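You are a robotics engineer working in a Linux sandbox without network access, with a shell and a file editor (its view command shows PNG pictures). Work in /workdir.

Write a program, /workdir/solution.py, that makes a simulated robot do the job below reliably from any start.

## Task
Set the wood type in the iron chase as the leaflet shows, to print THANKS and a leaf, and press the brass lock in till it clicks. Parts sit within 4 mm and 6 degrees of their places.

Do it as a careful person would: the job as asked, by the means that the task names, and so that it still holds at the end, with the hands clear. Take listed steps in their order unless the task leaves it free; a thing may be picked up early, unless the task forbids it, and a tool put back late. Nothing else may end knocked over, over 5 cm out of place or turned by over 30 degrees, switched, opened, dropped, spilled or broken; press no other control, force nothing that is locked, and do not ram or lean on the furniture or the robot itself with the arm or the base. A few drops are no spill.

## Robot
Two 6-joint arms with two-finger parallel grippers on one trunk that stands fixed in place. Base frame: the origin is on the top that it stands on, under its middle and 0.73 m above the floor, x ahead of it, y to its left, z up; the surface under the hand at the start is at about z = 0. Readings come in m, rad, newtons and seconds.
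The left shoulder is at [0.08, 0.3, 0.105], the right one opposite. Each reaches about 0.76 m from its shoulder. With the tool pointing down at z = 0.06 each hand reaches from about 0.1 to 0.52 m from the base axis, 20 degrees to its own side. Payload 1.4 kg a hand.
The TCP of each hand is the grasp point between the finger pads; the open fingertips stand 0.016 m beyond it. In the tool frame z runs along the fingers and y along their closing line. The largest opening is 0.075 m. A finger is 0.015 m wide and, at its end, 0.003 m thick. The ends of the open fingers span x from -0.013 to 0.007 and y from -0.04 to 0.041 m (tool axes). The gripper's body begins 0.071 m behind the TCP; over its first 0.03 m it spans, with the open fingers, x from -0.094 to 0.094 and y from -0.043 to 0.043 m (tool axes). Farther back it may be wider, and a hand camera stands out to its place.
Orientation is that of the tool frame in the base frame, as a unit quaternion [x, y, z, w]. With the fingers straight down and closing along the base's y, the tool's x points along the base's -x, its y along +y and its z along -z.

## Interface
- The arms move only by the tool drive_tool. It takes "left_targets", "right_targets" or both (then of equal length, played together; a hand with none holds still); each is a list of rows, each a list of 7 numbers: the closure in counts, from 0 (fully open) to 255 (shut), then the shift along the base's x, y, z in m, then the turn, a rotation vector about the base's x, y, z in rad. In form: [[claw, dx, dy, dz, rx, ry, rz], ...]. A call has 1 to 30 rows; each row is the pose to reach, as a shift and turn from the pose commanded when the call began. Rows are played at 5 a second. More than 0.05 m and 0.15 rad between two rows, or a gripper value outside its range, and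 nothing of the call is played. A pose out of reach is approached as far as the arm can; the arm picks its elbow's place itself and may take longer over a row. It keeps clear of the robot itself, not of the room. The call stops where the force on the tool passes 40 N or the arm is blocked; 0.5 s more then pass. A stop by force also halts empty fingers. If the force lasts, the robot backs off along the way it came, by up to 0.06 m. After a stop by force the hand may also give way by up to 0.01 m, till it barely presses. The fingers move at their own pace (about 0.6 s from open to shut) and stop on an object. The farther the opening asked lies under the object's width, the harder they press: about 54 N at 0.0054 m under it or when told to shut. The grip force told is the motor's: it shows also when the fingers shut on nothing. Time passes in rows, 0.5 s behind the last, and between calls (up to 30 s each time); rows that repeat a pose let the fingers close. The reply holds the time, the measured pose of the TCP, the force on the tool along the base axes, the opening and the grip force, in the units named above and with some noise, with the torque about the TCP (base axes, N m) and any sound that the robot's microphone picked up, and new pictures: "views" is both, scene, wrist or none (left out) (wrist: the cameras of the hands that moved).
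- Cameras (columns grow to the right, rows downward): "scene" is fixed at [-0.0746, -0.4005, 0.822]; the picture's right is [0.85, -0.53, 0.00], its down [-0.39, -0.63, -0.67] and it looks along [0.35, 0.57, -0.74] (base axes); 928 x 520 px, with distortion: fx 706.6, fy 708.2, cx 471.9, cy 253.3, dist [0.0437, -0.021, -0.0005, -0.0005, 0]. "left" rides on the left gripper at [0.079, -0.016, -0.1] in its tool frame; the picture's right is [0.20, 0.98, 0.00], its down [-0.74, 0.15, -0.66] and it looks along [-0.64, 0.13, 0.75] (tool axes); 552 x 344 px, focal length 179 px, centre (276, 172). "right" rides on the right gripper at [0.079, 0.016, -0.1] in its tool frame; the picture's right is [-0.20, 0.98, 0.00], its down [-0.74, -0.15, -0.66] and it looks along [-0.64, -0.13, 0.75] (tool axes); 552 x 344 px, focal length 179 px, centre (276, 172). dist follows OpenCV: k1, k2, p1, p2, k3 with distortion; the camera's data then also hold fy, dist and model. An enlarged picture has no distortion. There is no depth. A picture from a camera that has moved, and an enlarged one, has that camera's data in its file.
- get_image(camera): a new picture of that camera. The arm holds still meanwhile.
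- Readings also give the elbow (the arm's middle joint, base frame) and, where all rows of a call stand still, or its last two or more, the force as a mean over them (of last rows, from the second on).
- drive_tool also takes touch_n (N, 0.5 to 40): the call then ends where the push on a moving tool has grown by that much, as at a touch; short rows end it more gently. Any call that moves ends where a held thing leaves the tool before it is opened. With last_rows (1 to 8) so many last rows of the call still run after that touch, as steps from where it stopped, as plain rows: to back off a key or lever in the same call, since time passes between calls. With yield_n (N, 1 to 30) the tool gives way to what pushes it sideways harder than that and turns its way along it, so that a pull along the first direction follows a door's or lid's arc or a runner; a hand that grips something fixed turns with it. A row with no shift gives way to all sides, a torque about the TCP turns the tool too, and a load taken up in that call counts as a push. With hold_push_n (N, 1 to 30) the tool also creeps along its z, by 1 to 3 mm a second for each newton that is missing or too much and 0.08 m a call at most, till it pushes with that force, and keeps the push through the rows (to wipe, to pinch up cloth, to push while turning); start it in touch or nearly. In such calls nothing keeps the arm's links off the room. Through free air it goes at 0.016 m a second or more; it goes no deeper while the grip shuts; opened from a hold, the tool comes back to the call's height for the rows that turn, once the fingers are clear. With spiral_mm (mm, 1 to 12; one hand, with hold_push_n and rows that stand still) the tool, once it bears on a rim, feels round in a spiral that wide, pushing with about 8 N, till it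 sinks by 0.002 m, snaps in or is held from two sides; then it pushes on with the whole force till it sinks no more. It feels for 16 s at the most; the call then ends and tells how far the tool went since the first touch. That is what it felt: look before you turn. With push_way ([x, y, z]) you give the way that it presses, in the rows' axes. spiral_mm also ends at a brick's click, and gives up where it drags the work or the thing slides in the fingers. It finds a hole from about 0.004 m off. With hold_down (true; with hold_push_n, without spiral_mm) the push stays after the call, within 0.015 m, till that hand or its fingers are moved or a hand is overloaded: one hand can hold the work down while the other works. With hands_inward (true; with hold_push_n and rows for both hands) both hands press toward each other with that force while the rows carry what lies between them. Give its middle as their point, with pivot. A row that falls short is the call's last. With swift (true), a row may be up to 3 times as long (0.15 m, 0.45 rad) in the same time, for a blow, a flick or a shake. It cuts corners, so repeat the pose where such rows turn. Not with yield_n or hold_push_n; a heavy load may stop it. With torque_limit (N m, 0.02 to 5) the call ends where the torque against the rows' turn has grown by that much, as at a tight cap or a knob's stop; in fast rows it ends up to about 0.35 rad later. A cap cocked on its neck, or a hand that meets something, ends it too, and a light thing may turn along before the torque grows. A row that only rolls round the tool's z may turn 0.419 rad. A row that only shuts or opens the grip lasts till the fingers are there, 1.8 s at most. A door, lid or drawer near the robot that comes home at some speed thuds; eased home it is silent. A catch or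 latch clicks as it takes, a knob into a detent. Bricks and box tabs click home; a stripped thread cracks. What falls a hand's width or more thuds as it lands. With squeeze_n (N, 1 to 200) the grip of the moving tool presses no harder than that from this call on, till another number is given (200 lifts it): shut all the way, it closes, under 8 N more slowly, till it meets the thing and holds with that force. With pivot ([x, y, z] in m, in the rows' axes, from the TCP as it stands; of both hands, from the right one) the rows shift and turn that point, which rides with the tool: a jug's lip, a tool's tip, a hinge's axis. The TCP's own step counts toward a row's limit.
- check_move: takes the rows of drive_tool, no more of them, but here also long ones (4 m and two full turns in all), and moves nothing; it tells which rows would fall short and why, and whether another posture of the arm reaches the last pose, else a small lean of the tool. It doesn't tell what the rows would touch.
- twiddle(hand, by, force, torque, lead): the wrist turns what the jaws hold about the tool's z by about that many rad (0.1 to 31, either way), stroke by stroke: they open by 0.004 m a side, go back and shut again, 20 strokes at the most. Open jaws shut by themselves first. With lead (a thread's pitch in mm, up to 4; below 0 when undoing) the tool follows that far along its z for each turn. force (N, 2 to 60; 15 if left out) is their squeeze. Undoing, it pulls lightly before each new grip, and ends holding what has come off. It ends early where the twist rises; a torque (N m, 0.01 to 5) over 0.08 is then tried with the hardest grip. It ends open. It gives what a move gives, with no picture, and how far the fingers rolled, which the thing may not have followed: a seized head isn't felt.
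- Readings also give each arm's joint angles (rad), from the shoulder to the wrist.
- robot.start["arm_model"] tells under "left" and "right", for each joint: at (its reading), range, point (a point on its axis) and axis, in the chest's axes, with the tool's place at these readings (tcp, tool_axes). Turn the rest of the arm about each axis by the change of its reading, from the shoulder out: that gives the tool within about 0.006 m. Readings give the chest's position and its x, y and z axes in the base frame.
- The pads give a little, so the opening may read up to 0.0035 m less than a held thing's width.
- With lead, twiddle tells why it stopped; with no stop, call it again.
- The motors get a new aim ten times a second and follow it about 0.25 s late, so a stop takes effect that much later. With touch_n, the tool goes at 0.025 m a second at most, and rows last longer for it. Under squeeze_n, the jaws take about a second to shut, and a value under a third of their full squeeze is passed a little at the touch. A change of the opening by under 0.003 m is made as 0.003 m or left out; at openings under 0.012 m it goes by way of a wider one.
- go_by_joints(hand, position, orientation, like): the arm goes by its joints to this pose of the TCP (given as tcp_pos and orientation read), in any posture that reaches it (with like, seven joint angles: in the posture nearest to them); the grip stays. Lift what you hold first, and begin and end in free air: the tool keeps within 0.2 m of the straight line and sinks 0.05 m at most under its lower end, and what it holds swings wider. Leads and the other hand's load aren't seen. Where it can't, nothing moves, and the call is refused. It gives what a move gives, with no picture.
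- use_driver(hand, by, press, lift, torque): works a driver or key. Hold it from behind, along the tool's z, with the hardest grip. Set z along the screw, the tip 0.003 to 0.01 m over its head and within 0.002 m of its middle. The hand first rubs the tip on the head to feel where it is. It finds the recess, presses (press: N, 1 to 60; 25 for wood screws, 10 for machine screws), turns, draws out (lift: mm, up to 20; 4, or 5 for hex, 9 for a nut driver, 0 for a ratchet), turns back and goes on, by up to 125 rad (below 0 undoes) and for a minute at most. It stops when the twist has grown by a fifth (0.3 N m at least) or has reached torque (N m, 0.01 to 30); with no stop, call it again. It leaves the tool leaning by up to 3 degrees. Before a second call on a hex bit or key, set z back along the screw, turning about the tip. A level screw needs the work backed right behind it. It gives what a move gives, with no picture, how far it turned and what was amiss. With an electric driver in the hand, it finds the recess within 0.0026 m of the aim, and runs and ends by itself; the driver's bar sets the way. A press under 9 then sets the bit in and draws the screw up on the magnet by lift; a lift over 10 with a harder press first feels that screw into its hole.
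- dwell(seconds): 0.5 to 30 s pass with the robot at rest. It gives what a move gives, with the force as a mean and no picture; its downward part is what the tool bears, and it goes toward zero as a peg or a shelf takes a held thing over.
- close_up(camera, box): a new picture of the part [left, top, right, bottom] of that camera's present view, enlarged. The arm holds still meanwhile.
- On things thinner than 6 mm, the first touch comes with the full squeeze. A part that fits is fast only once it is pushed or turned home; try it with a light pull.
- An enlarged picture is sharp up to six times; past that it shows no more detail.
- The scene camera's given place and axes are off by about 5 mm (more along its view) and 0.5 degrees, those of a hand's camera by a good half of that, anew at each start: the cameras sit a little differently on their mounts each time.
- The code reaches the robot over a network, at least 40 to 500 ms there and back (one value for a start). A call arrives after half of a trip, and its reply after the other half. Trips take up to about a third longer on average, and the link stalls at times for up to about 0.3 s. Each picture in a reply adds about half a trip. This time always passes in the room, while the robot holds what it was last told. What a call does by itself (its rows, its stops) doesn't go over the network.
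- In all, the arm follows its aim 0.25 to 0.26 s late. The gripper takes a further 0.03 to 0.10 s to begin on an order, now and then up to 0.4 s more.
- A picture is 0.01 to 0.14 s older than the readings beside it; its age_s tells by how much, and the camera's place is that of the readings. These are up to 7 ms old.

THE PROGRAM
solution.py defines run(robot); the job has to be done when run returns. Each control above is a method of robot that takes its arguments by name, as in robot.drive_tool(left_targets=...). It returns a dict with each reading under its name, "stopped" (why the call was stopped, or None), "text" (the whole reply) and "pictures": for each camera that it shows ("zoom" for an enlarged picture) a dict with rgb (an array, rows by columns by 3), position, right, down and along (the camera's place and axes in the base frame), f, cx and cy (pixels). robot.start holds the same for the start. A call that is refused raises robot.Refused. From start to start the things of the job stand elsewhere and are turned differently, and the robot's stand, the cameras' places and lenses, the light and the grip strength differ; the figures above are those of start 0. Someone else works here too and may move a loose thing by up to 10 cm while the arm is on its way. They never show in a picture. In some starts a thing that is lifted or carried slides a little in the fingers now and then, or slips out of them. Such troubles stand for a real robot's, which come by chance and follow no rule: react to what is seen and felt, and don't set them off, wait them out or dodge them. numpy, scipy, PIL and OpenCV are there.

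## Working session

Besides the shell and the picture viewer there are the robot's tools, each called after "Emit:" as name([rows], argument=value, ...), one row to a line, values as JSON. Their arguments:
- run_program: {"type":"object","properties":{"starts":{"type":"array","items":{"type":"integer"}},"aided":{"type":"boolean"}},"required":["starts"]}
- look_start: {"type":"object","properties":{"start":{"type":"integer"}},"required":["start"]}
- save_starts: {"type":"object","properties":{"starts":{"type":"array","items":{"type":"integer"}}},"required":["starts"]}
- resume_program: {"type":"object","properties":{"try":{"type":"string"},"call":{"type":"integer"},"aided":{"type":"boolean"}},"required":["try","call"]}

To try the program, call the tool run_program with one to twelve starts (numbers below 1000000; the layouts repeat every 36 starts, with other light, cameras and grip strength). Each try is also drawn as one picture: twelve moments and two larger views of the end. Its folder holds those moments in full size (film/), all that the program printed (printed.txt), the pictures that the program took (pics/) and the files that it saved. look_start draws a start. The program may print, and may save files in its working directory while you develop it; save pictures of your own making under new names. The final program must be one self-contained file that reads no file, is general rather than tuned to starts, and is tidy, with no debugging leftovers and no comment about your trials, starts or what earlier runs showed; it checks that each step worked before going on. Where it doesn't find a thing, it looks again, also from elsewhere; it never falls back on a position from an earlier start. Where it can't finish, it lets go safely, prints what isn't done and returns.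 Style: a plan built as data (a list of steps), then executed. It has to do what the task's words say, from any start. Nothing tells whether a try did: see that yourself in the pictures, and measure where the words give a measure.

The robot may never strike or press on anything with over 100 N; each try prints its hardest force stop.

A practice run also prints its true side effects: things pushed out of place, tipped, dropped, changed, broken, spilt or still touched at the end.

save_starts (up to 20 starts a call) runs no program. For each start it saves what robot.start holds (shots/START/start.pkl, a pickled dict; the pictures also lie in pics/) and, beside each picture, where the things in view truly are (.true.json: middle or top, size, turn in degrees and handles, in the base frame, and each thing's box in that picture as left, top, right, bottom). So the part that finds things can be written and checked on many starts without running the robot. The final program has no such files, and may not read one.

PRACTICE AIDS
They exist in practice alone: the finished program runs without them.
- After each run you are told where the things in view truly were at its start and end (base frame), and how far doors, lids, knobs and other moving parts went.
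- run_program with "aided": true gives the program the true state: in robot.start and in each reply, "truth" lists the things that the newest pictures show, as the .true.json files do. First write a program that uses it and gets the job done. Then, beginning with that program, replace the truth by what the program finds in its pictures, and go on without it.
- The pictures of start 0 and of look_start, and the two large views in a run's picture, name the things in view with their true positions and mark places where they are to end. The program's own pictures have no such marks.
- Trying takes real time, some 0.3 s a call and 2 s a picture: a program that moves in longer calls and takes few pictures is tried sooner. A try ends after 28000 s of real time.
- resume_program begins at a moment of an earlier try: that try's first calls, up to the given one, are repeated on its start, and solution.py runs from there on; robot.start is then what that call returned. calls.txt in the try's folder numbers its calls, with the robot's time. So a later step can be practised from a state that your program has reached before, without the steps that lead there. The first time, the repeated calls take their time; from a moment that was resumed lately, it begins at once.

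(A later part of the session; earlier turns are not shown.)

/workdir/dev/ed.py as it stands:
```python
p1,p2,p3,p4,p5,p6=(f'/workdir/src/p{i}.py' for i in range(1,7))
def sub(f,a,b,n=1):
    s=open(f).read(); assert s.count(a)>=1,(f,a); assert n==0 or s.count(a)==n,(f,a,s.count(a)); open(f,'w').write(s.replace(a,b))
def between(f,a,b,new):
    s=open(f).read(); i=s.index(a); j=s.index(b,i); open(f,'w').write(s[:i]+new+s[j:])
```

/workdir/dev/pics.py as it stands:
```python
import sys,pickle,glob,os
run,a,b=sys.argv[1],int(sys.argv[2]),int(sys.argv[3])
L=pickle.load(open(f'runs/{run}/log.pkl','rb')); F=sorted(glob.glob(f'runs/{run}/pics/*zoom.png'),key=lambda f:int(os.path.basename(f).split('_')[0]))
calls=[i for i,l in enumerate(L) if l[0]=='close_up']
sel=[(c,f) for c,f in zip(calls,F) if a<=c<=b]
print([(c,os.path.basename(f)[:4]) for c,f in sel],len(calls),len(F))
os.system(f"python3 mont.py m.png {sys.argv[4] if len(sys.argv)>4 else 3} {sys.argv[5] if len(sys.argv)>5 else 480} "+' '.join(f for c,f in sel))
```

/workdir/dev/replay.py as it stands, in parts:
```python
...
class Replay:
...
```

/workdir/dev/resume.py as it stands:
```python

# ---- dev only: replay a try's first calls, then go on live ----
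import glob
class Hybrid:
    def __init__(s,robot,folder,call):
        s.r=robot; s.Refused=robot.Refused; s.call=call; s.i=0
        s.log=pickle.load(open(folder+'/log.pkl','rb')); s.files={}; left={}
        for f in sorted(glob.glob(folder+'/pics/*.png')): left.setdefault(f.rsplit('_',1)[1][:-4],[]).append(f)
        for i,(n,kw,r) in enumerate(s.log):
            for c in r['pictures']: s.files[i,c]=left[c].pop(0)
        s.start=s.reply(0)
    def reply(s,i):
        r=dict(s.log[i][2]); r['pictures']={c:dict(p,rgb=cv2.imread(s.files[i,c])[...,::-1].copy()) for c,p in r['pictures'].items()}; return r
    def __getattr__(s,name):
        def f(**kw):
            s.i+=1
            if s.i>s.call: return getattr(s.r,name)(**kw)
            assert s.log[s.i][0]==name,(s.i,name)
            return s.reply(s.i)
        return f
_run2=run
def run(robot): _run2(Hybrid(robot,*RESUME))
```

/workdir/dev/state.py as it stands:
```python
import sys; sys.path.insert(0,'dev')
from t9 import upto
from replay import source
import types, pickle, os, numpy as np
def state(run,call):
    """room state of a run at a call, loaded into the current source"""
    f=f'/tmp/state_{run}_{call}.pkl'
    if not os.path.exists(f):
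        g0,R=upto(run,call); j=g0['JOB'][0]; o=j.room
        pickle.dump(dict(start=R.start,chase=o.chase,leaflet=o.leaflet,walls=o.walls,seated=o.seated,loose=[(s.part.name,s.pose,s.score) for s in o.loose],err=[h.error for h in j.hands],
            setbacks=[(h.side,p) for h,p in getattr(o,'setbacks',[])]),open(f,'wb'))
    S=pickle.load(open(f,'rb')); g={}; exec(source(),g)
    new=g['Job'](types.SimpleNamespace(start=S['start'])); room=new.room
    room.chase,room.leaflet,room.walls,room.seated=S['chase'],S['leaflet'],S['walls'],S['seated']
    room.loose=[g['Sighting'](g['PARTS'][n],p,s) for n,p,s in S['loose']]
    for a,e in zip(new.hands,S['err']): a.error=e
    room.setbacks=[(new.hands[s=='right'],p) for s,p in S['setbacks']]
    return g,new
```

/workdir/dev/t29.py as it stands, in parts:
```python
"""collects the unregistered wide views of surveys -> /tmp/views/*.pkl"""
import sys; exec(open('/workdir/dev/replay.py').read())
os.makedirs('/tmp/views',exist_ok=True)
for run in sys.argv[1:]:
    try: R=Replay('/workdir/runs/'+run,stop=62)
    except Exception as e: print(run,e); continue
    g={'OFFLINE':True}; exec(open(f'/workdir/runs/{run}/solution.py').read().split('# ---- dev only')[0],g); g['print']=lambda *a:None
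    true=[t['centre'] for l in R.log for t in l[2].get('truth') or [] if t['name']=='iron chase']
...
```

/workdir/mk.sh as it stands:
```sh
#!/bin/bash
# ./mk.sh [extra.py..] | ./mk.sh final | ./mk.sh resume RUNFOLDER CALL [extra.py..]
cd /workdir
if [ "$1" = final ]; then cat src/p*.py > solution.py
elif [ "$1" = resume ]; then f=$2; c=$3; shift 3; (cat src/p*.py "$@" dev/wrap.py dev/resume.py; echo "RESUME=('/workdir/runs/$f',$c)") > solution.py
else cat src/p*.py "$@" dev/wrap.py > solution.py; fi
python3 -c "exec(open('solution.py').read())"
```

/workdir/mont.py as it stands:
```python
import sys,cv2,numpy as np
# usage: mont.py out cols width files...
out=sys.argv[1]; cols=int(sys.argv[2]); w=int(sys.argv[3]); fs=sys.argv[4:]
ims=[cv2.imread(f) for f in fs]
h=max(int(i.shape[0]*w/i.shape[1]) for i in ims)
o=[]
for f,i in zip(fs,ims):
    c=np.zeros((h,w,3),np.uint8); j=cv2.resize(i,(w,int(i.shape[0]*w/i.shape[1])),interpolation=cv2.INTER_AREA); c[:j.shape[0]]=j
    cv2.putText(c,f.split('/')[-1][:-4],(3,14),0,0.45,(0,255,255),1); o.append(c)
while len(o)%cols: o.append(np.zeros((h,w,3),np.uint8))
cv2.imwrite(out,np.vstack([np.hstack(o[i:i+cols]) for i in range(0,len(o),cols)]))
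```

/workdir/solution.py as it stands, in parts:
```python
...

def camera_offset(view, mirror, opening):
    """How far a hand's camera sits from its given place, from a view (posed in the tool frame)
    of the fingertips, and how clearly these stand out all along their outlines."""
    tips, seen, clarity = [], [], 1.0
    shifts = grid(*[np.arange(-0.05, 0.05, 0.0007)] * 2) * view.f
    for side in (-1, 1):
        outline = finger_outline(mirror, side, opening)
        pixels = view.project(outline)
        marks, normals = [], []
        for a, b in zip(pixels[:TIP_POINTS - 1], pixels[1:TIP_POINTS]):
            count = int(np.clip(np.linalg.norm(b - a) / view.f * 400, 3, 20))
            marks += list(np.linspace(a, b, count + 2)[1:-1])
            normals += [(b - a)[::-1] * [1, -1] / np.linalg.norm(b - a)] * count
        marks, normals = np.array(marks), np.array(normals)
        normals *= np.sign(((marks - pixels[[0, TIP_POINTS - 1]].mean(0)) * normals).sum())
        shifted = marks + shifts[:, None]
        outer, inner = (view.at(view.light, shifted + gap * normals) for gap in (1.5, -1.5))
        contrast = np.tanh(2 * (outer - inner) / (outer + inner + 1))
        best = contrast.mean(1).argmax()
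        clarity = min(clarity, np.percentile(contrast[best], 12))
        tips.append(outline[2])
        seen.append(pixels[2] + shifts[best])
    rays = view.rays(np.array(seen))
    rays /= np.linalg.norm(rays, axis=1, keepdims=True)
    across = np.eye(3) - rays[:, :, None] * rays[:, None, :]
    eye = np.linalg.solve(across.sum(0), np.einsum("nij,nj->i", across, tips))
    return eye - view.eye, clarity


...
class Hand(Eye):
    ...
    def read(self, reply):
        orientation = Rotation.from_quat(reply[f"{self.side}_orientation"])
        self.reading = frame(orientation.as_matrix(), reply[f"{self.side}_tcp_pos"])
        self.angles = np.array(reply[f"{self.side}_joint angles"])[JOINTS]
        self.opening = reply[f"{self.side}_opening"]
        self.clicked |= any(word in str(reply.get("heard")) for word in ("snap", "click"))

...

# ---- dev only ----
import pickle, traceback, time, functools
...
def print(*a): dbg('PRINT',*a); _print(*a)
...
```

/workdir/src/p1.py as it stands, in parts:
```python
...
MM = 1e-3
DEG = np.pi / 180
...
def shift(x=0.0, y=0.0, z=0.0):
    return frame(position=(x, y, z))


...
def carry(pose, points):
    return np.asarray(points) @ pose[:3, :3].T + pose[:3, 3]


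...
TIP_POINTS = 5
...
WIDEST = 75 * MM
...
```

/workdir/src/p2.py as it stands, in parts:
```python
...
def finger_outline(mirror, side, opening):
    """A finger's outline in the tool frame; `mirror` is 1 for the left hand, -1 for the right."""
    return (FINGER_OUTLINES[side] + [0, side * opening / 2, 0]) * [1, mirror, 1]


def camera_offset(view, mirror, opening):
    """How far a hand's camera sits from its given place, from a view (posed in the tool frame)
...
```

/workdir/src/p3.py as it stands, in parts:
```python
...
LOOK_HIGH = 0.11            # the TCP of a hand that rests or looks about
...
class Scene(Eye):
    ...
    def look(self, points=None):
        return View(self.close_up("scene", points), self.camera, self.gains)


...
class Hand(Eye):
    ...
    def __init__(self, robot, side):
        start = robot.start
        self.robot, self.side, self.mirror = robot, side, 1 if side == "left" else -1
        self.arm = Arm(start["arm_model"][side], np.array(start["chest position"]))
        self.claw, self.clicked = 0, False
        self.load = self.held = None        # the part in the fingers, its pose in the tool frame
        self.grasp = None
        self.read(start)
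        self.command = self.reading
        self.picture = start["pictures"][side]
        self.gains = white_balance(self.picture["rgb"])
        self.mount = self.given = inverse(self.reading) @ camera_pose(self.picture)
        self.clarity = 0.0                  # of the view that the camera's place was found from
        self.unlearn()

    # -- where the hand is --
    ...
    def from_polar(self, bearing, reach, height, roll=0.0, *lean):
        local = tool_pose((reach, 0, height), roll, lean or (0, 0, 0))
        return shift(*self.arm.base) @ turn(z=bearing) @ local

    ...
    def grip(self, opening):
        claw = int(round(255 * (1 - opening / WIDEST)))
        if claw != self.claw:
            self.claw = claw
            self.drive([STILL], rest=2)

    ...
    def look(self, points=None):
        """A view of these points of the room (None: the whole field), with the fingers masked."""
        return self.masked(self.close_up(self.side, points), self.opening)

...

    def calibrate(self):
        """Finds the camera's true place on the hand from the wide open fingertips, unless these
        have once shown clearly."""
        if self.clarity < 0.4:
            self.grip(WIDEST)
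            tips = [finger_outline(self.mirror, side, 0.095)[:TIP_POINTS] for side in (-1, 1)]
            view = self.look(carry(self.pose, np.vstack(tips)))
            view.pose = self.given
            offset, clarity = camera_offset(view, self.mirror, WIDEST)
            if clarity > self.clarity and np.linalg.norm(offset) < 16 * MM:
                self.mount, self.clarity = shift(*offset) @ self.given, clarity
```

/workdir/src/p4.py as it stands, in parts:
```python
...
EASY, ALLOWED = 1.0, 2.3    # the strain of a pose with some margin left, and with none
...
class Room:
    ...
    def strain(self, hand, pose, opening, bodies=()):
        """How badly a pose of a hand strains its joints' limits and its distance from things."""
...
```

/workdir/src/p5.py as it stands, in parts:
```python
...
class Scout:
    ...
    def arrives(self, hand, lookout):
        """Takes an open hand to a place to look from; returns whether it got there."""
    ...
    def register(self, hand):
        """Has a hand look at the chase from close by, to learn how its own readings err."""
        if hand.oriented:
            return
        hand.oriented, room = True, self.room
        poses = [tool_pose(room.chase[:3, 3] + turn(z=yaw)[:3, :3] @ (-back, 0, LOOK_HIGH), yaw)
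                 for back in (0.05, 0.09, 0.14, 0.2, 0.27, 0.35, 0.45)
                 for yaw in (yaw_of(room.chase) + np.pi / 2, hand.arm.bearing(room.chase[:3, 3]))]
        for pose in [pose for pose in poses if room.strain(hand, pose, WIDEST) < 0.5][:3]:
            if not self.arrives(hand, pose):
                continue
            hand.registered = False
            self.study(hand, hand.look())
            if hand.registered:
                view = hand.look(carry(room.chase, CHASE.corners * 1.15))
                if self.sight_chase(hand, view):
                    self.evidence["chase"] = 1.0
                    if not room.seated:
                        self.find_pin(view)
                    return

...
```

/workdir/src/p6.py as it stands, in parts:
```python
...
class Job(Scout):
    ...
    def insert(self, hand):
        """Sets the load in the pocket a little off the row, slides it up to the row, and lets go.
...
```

```bash
cd /workdir && grep -E "register|faults|PRINT" runs/031_start363/dbg.txt | cut -c1-250 | head -20; awk '/\[153\]/{f=1} /===== K/{f=0} f' runs/031_start363/dbg.txt | cut -c1-175 | head -30; python3 dev/pics.py 031_start363 34 60 3 520
```

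```text
[10] register left ch:0.98/947 err [-0.2 -0.9 -1.4  4.7 -0.1  0.7] [9.4 4.0] cal 0.00 [-5.0 -0.5  9.5]
[125] PRINT leaf: the leaf stays on the chase's rim; trying again
[181]   faults [] ch:0.99/630 ch:0.97/315 leaf:0.91/159 leaf [ 0.4  0.5  0.3  0.6  0.2 -1.1]
[231]   faults [] ch:0.99/584 ch:0.98/399 leaf:0.98/168 S:0.98/147 leaf [ 0.6  0.4 -0.1 -0.0 -0.3  0.4] S [ 0.3  2.0 -0.9  0.5  0.3 -0.5]
[272]   faults [] ch:1.00/495 ch:0.95/261 S:1.00/133 K:0.96/158 S [ 0.1  1.5  0.3  0.3  0.5 -0.9] K [ 0.8  1.2  0.2  0.5  0.0 -0.8]
[283] PRINT N: the N is no longer at (0.272, 0.305, 0.000); trying again
[331]   faults [] ch:0.99/332 ch:0.95/189 K:0.99/187 N:0.96/224 K [ 0.6  1.0 -0.1  0.8 -0.1 -0.4] N [-0.4  1.3  0.2  0.7  0.2  0.4]
[376]   faults [] ch:0.98/288 ch:0.97/175 N:1.00/201 A:0.96/174 N [-0.1  0.8 -0.1  0.8  0.4 -0.5] A [ 0.1  2.7  0.4  0.4  0.5 -0.6]
[422]   faults [] ch:1.00/239 ch:0.93/189 A:0.98/171 H:1.00/204 A [ 0.3  1.1  0.1 -0.1  0.6 -0.6] H [-0.4  1.2 -0.1 -0.4 -0.1 -0.3]
[464]   faults ['T'] ch:1.00/426 ch:0.99/179 H:0.99/188 T:0.99/144 H [ 0.3  0.3 -1.2  0.4 -0.3 -0.0] T [ 0.4 -0.2 -0.4  3.1 -0.2 -0.5]
[464] PRINT T: the T does not sit as it should; trying again
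[505]   faults [] ch:0.97/199 ch:0.88/202 H:1.00/185 T:1.00/174 H [-0.3  0.3 -0.2  0.5 -0.1 -1.3] T [ 0.2  2.4 -0.0 -0.8  0.3 -0.1]
[511]   faults [] ch:0.99/402 ch:0.98/599 leaf:0.97/158 S:0.99/126 K:1.00/161 N:0.99/148 leaf [-0.2  0.6  0.3 -0.4 -0.1 -1.7] S [ 1.0 -0.2  0.2  0.1  1.3 -2.6] K [ 1.0 -0.1 -0.0  0.3  0.2 -1.5] N [ 0.3  0.1 -0.1  0.5  0.4 -0.9]
[515]   faults [] ch:0.85/550 ch:0.97/693 A:1.00/132 H:1.00/179 T:1.00/137 A [ 0.7 -0.3 -0.2 -0.2  0.7 -1.3] H [ 0.2  0.1 -0.1 -0.4 -0.4 -0.8] T [ 0.7  0.1 -0.3 -0.2  0.6 -1.2]
[555]   faults [] ch:1.00/200 ch:0.95/175 T:1.00/143 lock:0.95/142 T [ 0.8  1.3  0.1 -0.8  0.6 -0.1] lock [-0.4 -0.3 -0.3 -0.7  0.1  0.8]
[572] register left ch:1.00/194 ch:0.89/143 lock:0.97/132 ch:0.95/133 lock:0.88/73 err [-0.0 -0.8  1.0  3.2 -0.2  0.9] [22.3  1.0] cal 0.36 [ 5.8  2.5 -3.7]
[577]   faults [] ch:0.97/411 ch:0.99/599 leaf:0.97/157 S:1.00/125 K:1.00/162 N:1.00/134 leaf [-0.2  0.4  0.2 -0.3 -0.1 -1.6] S [ 1.5  0.0  0.1 -0.1  1.6 -2.8] K [ 1.3 -0.1 -0.0  0.3  0.4 -1.7] N [ 0.3  0.4  0.0  0.3  0.3 -0.7]
[581]   faults [] ch:0.79/452 ch:0.98/643 A:1.00/141 H:1.00/176 T:0.99/166 lock:0.99/92 A [ 1.0 -1.0 -0.4 -0.1  0.9 -1.5] H [ 0.6  0.2 -0.0 -0.4 -0.2 -1.0] T [ 0.6 -0.3 -0.2  0.1  0.4 -0.9] lock [-1.6 -2.9 -1.6  0.7 -0.6 -1.2]
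[581] PRINT The type is set and the lock has clicked home.
[153]   watch leaf:0.93/242 LIFTED 0.0308 (236,233,52 -0d t1) held [-0.3 -0.5 -0.2 -1.0  0.3 -1.0] lag [2.8 0.8 1.4]
[157]   watch ch:0.98/473 ch:0.97/335 inch [ -0.5  -1.8   0.1 -71.6   2.3  42.1] held [-0.3 -0.5 -0.2 -0.9  0.3 -1.0] lag [0.0 0.0 0.0]
[159]   watch ch:0.97/315 inch [ -0.5  -0.1   0.0 -73.3  -0.2  39.2] held [-0.3 -0.5 -0.2 -0.9  0.3 -1.0] lag [-0.1 -1.0  0.9]
[161]   watch ch:0.97/312 inch [ -0.3  -0.2   0.1 -73.1  -0.5  35.0] held [-0.3 -0.5 -0.2 -0.9  0.3 -1.0] lag [ 0.5 -1.3 -0.4]
[163]   watch ch:0.95/309 inch [ -0.1  -0.0   0.2 -72.6   0.7  30.9] held [-0.3 -0.5 -0.2 -0.9  0.3 -1.0] lag [-0.2 -0.7 -1.3]
[165]   watch ch:0.96/331 inch [ -0.2  -0.0   0.1 -72.4  -0.9  28.3] held [-0.3 -0.5 -0.2 -0.9  0.3 -1.0] lag [ 0.5 -0.3 -1.7]
[167]   watch ch:0.97/301 inch [ -0.2   0.0   0.1 -72.1   0.0  26.7] held [-0.3 -0.5 -0.2 -0.8  0.3 -1.0] lag [ 0.5 -0.2 -1.3]
[169]   watch ch:0.96/292 leaf:0.69/118 inch [ -0.0   0.1   0.1 -72.0  -0.7  19.3] held [-0.3 -0.5 -0.2 -0.8  0.3 -1.0] lag [ 0.6 -0.0 -2.8]
[172]   watch ch:0.97/259 leaf:0.82/97 inch [  0.2   0.2   0.2 -81.4  -0.2  14.3] held [-0.6  1.2 -0.7 -0.1  0.4 -0.9] lag [ 0.0  7.1 -1.2]
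[175]   watch ch:0.97/253 inch [  0.2   0.2   0.2 -81.2  -0.2  14.1] held [-0.6  1.2 -0.7 -0.2  0.4 -0.9] lag [-0.3  5.4 -5.4]
[181]   faults [] ch:0.99/630 ch:0.97/315 leaf:0.91/159 leaf [ 0.4  0.5  0.3  0.6  0.2 -1.1]
[182] ===== S 
[183] plan S (413,245,0 1d t0) left y0 lean15 w32/32 g8 c0 e0.3 via None cpu 15
[191]   id left {S0.79 K0.62} S:0.99/251 -> S 0.88 (412,246,5 0d t1) TRUE s [407 247  12] -179d t0
[194]   id left {S0.84 K0.69} S:0.94/262 K:0.57/168 -> S 0.88 (413,248,2 1d t1) TRUE s [407 247  12] -179d t0
[199]   watch S:0.91/215 LIFTED 0.0308 (412,249,49 1d t0) held [ 0.2 -0.4 -0.2 -0.8  0.3 -1.3] lag [0.8 0.9 5.1]
[203]   watch ch:0.99/614 ch:0.99/355 leaf:0.97/196 inch [  0.1  -0.5   0.4 -53.1   2.7  53.9] held [ 0.2 -0.4 -0.2 -0.8  0.3 -1.3] lag [0.0 0.0 0.0]
[205]   watch ch:0.99/183 leaf:0.94/228 inch [ -0.3  -0.2   0.4 -48.0  -2.3  41.6] held [ 0.2 -0.3 -0.2 -0.8  0.3 -1.3] lag [ 2.0 -0.6 -0.9]
[207]   watch ch:0.99/194 leaf:0.91/158 inch [ -0.2  -0.0   0.2 -48.2   0.0  35.5] held [ 0.2 -0.3 -0.2 -0.8  0.3 -1.3] lag [ 1.7 -0.8 -2.5]
[209]   watch ch:0.99/172 leaf:0.89/164 inch [ -0.2   0.0   0.2 -48.2   0.1  30.8] held [ 0.2 -0.3 -0.2 -0.8  0.3 -1.3] lag [ 1.5 -1.1 -3.2]
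[211]   watch ch:0.99/175 leaf:0.88/170 inch [ -0.2   0.1   0.2 -47.9   0.9  27.8] held [ 0.2 -0.3 -0.3 -0.8  0.3 -1.2] lag [ 0.6 -0.6 -3.2]
[213]   watch ch:0.99/176 leaf:0.88/146 inch [ -0.5   0.2   0.2 -48.0  -0.7  26.1] held [ 0.2 -0.3 -0.3 -0.8  0.3 -1.2] lag [ 1.5 -0.9 -2.3]
[215]   watch ch:0.99/181 leaf:0.89/162 inch [ -0.6   0.2   0.2 -47.9  -0.7  26.0] held [ 0.2 -0.2 -0.3 -0.8  0.3 -1.2] lag [ 2.1 -0.7 -2.3]
[217]   watch ch:0.99/158 leaf:0.87/151 inch [ -0.6   0.3   0.2 -47.4   0.3  24.9] held [ 0.2 -0.2 -0.3 -0.8  0.3 -1.2] lag [ 1.7 -0.2 -1.3]
[219]   watch ch:0.99/142 leaf:0.89/153 inch [ -0.4   0.3   0.1 -47.1   0.2  19.4] held [ 0.2 -0.1 -0.3 -0.7  0.3 -1.2] lag [ 1.5  0.2 -2.8]
[222]   watch ch:0.96/201 leaf:0.85/133 inch [ -0.3  -1.6  -0.4 -54.6   0.2  15.3] held [ 0.2 -0.1 -0.3 -0.7  0.3 -1.2] lag [ 1.5  8.2 -2.3]
[225]   watch ch:0.98/168 leaf:0.89/135 inch [ -0.1  -1.7  -0.5 -54.1   0.1  14.3] held [ 0.2 -0.1 -0.3 -0.7  0.3 -1.2] lag [ 0.8  6.0 -6.3]
[231]   faults [] ch:0.99/584 ch:0.98/399 leaf:0.98/168 S:0.98/147 leaf [ 0.6  0.4 -0.1 -0.0 -0.3  0.4] S [ 0.3  2.0 -0.9  0.5  0.3 -0.5]
[(34, '038_'), (37, '042_'), (41, '046_'), (45, '051_'), (46, '052_'), (48, '055_'), (50, '057_'), (52, '059_'), (54, '061_'), (56, '064_'), (58, '066_'), (60, '068_')] 223 223
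```

View /workdir/m.png

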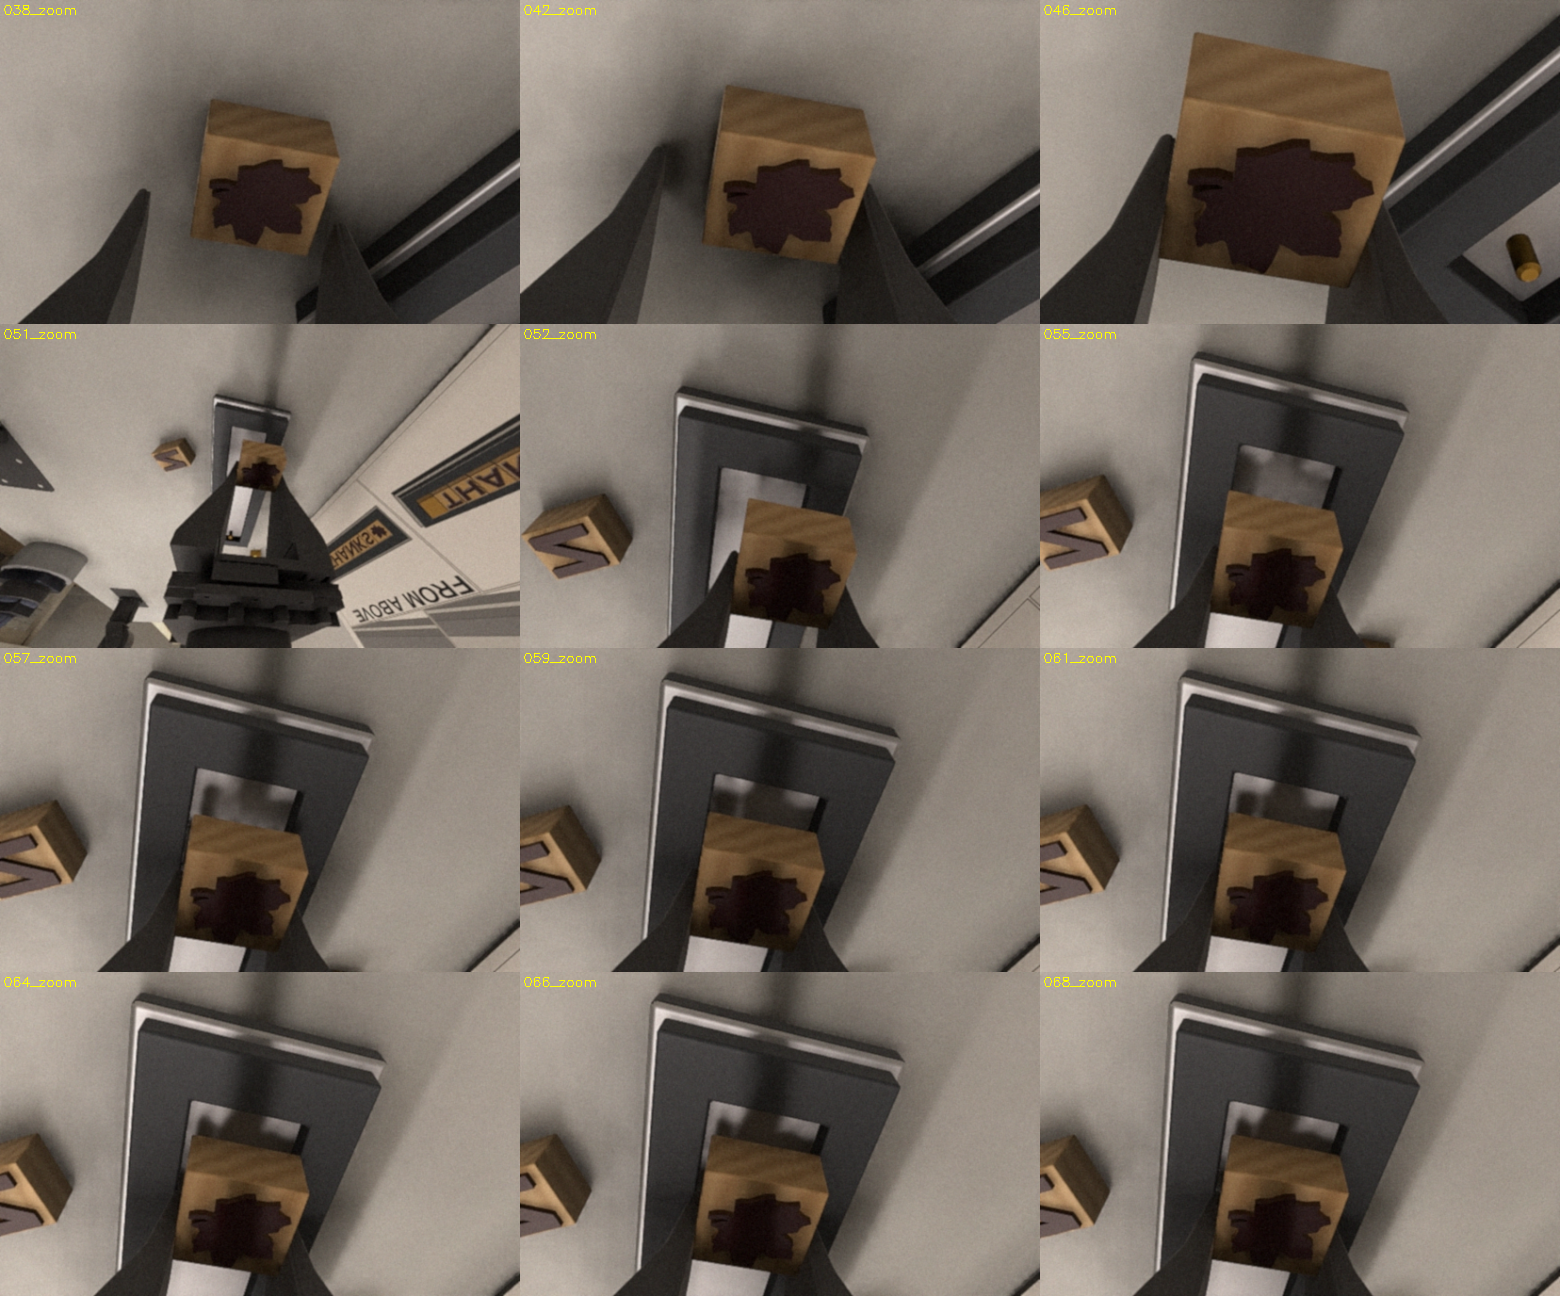

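```bash
cd /workdir && cat > dev/t31.py <<'EOF'
"""calibrations (clarity, offset) in replays"""
import sys; exec(open('/workdir/dev/replay.py').read())
for run in sys.argv[1:]:
    try: R=Replay('/workdir/runs/'+run,stop=200)
    except Exception as e: continue
    g={'OFFLINE':True}; exec(open(f'/workdir/runs/{run}/solution.py').read().split('# ---- dev only')[0],g); g['print']=lambda *a:None
    co=g['camera_offset']; out={1:[],-1:[]}
    def off(view,mirror,opening):
        r=co(view,mirror,opening); out[mirror].append((R.i,r[1],r[0]*1000))
        if all(max([c for _,c,_ in o],default=0)>=0.4 for o in out.values()) or (R.i>20 and max(c for _,c,_ in out[1])>=0.4): raise End
        return r
    g['camera_offset']=off
    try: g['run'](R)
    except End as e: pass
    for m,o in out.items():
        if len(o)>1:
            best=max(o,key=lambda e:e[1]); print(run.replace('_start','/'),'LR'[m<0],f'best {best[1]:.2f} {best[2].round()}',' '.join(f'{i}:{c:.2f}>{np.linalg.norm(d-best[2]):.1f}' for i,c,d in o),flush=True)
EOF
A=$(ls runs | grep -E '^(025|026)'); B=$(ls runs | grep -E '^(029|030|031)'); (python3 dev/t31.py $A > /tmp/o1.txt 2>&1 &); time python3 dev/t31.py $B 2>&1 | cut -c1-170; sleep 30; cat /tmp/o1.txt | cut -c1-170
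```

```text
029/154 L best 0.42 [ 0. -0. -2.] 2:0.05>0.1 8:0.22>0.3 22:0.23>0.2 27:-0.01>0.3 37:0.42>0.0
029/190 L best 0.38 [ 5. -3. -3.] 2:0.02>0.8 8:-0.42>0.1 13:0.38>0.0 18:0.08>0.2 24:0.28>0.1 38:0.13>0.4 49:0.21>0.2 58:0.21>0.2 103:0.03>0.2 148:-0.09>1.4 191:-0.00>17.4
029/46 L best 0.56 [ 2.  1. -0.] 2:0.04>0.1 8:-0.18>0.8 14:0.56>0.0
029/91 L best 0.24 [ 8.  2. -4.] 2:0.14>0.1 8:-0.69>19.1 22:0.02>0.4 32:0.24>0.0 59:0.06>0.3 106:0.02>1.4 150:-0.52>0.2
029/91 R best 0.53 [ 4.  1. -3.] 4:0.00>14.3 191:0.53>0.0
030/226 L best 0.37 [-4. -1.  1.] 2:0.02>0.2 8:0.05>0.3 22:0.23>0.2 27:0.20>0.0 38:0.37>0.0 81:0.15>0.3 134:-0.01>4.9 177:-0.04>7.2
030/262 L best 0.62 [ 3.  1. -5.] 2:0.03>0.1 9:-0.01>0.1 15:0.62>0.0
030/46 L best 0.56 [ 2.  1. -0.] 2:0.04>0.1 8:-0.24>0.8 14:0.56>0.0
031/360 L best 0.51 [ 1. -3. -4.] 2:0.29>0.2 8:-0.68>2.5 24:-0.25>3.4 34:0.51>0.0
031/362 L best 0.48 [ 2. -0. -1.] 2:0.10>0.1 8:-0.07>0.2 29:0.48>0.0
031/363 L best 0.29 [ 6.  2. -4.] 2:-0.09>0.3 8:0.00>17.3 26:-0.04>4.9 141:0.29>0.0 189:0.17>0.2
031/364 R best 0.29 [ 2. -1. -3.] 4:-0.00>10.4 153:0.29>0.0
031/365 L best 0.50 [-2. -2.  2.] 2:0.22>0.0 8:0.19>0.3 28:0.50>0.0
031/366 L best 0.60 [ 2.  2. -0.] 2:0.07>0.3 9:0.60>0.0
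031/366 R best 0.38 [1. 1. 0.] 4:-0.16>0.1 40:0.38>0.0
031/367 L best 0.45 [ 6. -1.  0.] 2:0.13>0.1 8:-0.10>9.4 23:-0.04>5.4 29:0.32>0.1 38:0.45>0.0
031/368 L best 0.51 [ 2. -1.  0.] 2:0.16>0.0 8:-0.43>12.2 28:0.51>0.0
031/369 L best 0.65 [ 1. -1.  4.] 2:-0.32>0.0 8:-0.28>0.1 25:0.22>0.1 36:0.65>0.0
031/371 R best 0.51 [ 5. -1. -8.] 4:0.06>0.1 190:0.51>0.0
031/372 L best 0.58 [ 0.  1. -1.] 2:0.01>0.1 8:0.02>0.3 22:0.15>0.2 31:-0.01>0.2 72:0.58>0.0
025/36 L best 0.48 [-0.  1.  3.] 2:0.32>0.2 8:0.00>10.6 26:0.48>0.0
025/38 L best 0.47 [-5.  3. -3.] 2:0.02>4.8 8:-0.58>0.1 24:0.36>0.1 33:0.18>0.0 42:0.17>0.2 85:0.35>0.0 130:0.47>0.0
025/39 L best 0.65 [ 2. -0. -1.] 2:-0.07>1.3 8:0.14>0.2 26:-0.03>11.4 69:0.34>0.2 110:0.65>0.0
025/42 L best 0.55 [-1.  1.  4.] 2:0.01>4.4 8:0.11>0.2 28:0.55>0.0
025/44 L best 0.54 [-0.  1. -2.] 2:0.20>0.0 8:-0.28>0.4 27:0.54>0.0
025/45 L best 0.64 [-2.  1. -1.] 2:0.13>0.1 8:0.00>5.0 29:0.64>0.0
025/48 L best 0.54 [-5. -1.  0.] 2:-0.10>1.1 8:0.17>0.3 23:-0.02>0.3 30:-0.11>2.6 39:-0.01>7.5 84:0.54>0.0
025/49 L best 0.51 [ 2.  1. -1.] 2:-0.03>0.1 8:0.15>0.1 27:0.30>0.1 70:0.51>0.0
025/50 L best 0.61 [-0.  1.  1.] 2:0.06>0.1 8:-0.31>0.1 27:0.38>0.1 67:0.61>0.0
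025/52 L best 0.35 [ 6.  1. -2.] 2:0.33>0.0 8:-0.18>12.9 24:-0.05>6.9 34:0.30>0.2 111:0.35>0.0 157:0.28>0.3
025/52 R best 0.01 [-3. -5.  5.] 4:-0.02>0.2 74:0.00>0.0 81:0.01>0.0
025/53 L best 0.32 [ 7. -0.  0.] 2:0.21>0.1 8:-0.02>13.3 25:0.08>0.1 36:0.01>5.3 77:0.04>0.1 120:0.32>0.0 162:-0.03>13.8
025/53 R best 0.41 [ 4.  3. -2.] 4:0.13>0.3 85:0.33>0.2 92:0.41>0.0
026/40 R best 0.19 [-1. -2. -1.] 4:0.02>0.2 159:0.19>0.0
026/43 L best 0.44 [ 5. -0. -6.] 2:-0.01>0.2 8:-0.18>0.4 27:-0.04>3.4 38:-0.00>10.4 48:0.44>0.0
026/46 L best 0.56 [ 2.  1. -0.] 2:0.04>0.1 8:-0.23>0.6 14:0.56>0.0
026/47 L best 0.05 [-4.  4.  0.] 2:0.04>0.1 8:-0.16>11.4 30:0.05>0.0 73:0.00>0.4 82:-0.01>8.8 128:-0.01>0.4 169:-0.05>15.3
026/51 L best 0.51 [ 2.  0. -1.] 2:0.22>0.2 9:-0.31>0.1 23:0.06>0.2 34:0.38>0.2 78:0.51>0.0
026/54 L best 0.49 [ 0.  3. -2.] 2:-0.10>1.1 8:-0.39>0.2 29:0.19>0.1 74:0.49>0.0
026/55 L best 0.19 [-5.  3.  2.] 2:0.14>0.1 8:0.19>0.0 21:-0.00>0.3 32:0.02>0.4 59:0.00>0.6 103:-0.00>0.5 147:0.17>0.1
026/55 R best 0.56 [-2. -0. -1.] 4:0.15>0.2 189:0.56>0.0
026/81 L best 0.46 [ 5.  0. -8.] 2:-0.31>0.5 8:0.00>12.2 25:-0.05>8.8 35:0.46>0.0
real	3m49.137s
user	3m43.648s
sys	0m1.089s
```

```bash
cd /workdir && cat > /tmp/e.py <<'EOF'
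exec(open('/workdir/dev/ed.py').read())
s=open(p3).read(); i=s.index("    def calibrate(self):")
open(p3,'w').write(s[:i]+'''    def calibrate(self):
        """Finds the camera's true place on the hand from the wide open fingertips, unless these
        have once shown clearly.  Before a dark ground they mislead, so two such views must agree."""
        if self.clarity < 0.15:
            self.grip(WIDEST)
            tips = [finger_outline(self.mirror, side, 0.095)[:TIP_POINTS] for side in (-1, 1)]
            view = self.look(carry(self.pose, np.vstack(tips)))
            view.pose = self.given
            offset, clarity = camera_offset(view, self.mirror, WIDEST)
            if any(np.linalg.norm(offset - old) < 0.8 * MM for old in self.offsets):
                clarity = max(clarity, 0.05)
            self.offsets.append(offset)
            if clarity >= max(0.05, self.clarity) and np.linalg.norm(offset) < 16 * MM:
                self.mount, self.clarity = shift(*offset) @ self.given, clarity
''')
sub(p3,"have once shown clearly.  Before a dark ground they mislead, so two such views must agree.","have once shown clearly.  An unclear view counts only if another agrees with it.")
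sub(p3,'''        self.clarity = 0.0                  # of the view that the camera's place was found from
''','''        self.clarity = 0.0                  # of the view that the camera's place was found from
        self.offsets = []                   # what each such view has said of that place
''')
sub(p5,'''        hand.oriented, room = True, self.room
''','''        hand.oriented, room = True, self.room
        for roll in np.array([-40, 40, -80, 80]) * DEG * hand.mirror:
            pose = hand.from_polar(0, 0.22, LOOK_HIGH, roll)
            if not hand.clarity and room.strain(hand, pose, WIDEST) < EASY:
                self.arrives(hand, pose)        # to see its fingertips before another ground
''')
EOF
python3 /tmp/e.py; awk 'length>100 {print FILENAME": "FNR}' src/p*.py; ./mk.sh; python3 - <<'EOF'
import sys; sys.path.insert(0,'dev')
from state import *
for run in ('031_start360',):
    g,j=state(run,20); globals().update(g); room=j.room; room.overseen=True
    for h in j.hands:
        print(h.side,[round(float(room.strain(h,h.from_polar(0,0.22,LOOK_HIGH,r*DEG*h.mirror),WIDEST)),2) for r in (-40,40,-80,80)], room.walls.keys())
EOF
```

```text
left [0.0, 0.0, 0.0, 0.0] dict_keys([1])
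right [0.0, 0.0, 0.0, 0.0] dict_keys([1])
```

```bash
cd /workdir && ls && cat mk.sh && wc -l src/p*.py && awk 'length>100 {print FILENAME": "FNR}' src/p*.py; ls bak; cat dev/brief.sh
```

```text
bak
dev
lay.py
m.png
m1.png
m2.png
m3.png
mk.sh
mont.py
pics
runs
shots
solution.py
src
start0
#!/bin/bash
# ./mk.sh [extra.py..] | ./mk.sh final | ./mk.sh resume RUNFOLDER CALL [extra.py..]
cd /workdir
if [ "$1" = final ]; then cat src/p*.py > solution.py
elif [ "$1" = resume ]; then f=$2; c=$3; shift 3; (cat src/p*.py "$@" dev/wrap.py dev/resume.py; echo "RESUME=('/workdir/runs/$f',$c)") > solution.py
else cat src/p*.py "$@" dev/wrap.py > solution.py; fi
python3 -c "exec(open('solution.py').read())"
   353 src/p1.py
   475 src/p2.py
   379 src/p3.py
   371 src/p4.py
   340 src/p5.py
   424 src/p6.py
  2342 total
src_014
src_015
src_023
src_024
src_028b
src_031
#!/bin/bash
# brief view of dbg
for f in "$@"; do echo "## $f"; grep -E 'PRINT|STOPPED|TEXT|PUSH|plan|cpu|Error|File' runs/$f/dbg.txt | cut -c1-150; done
```

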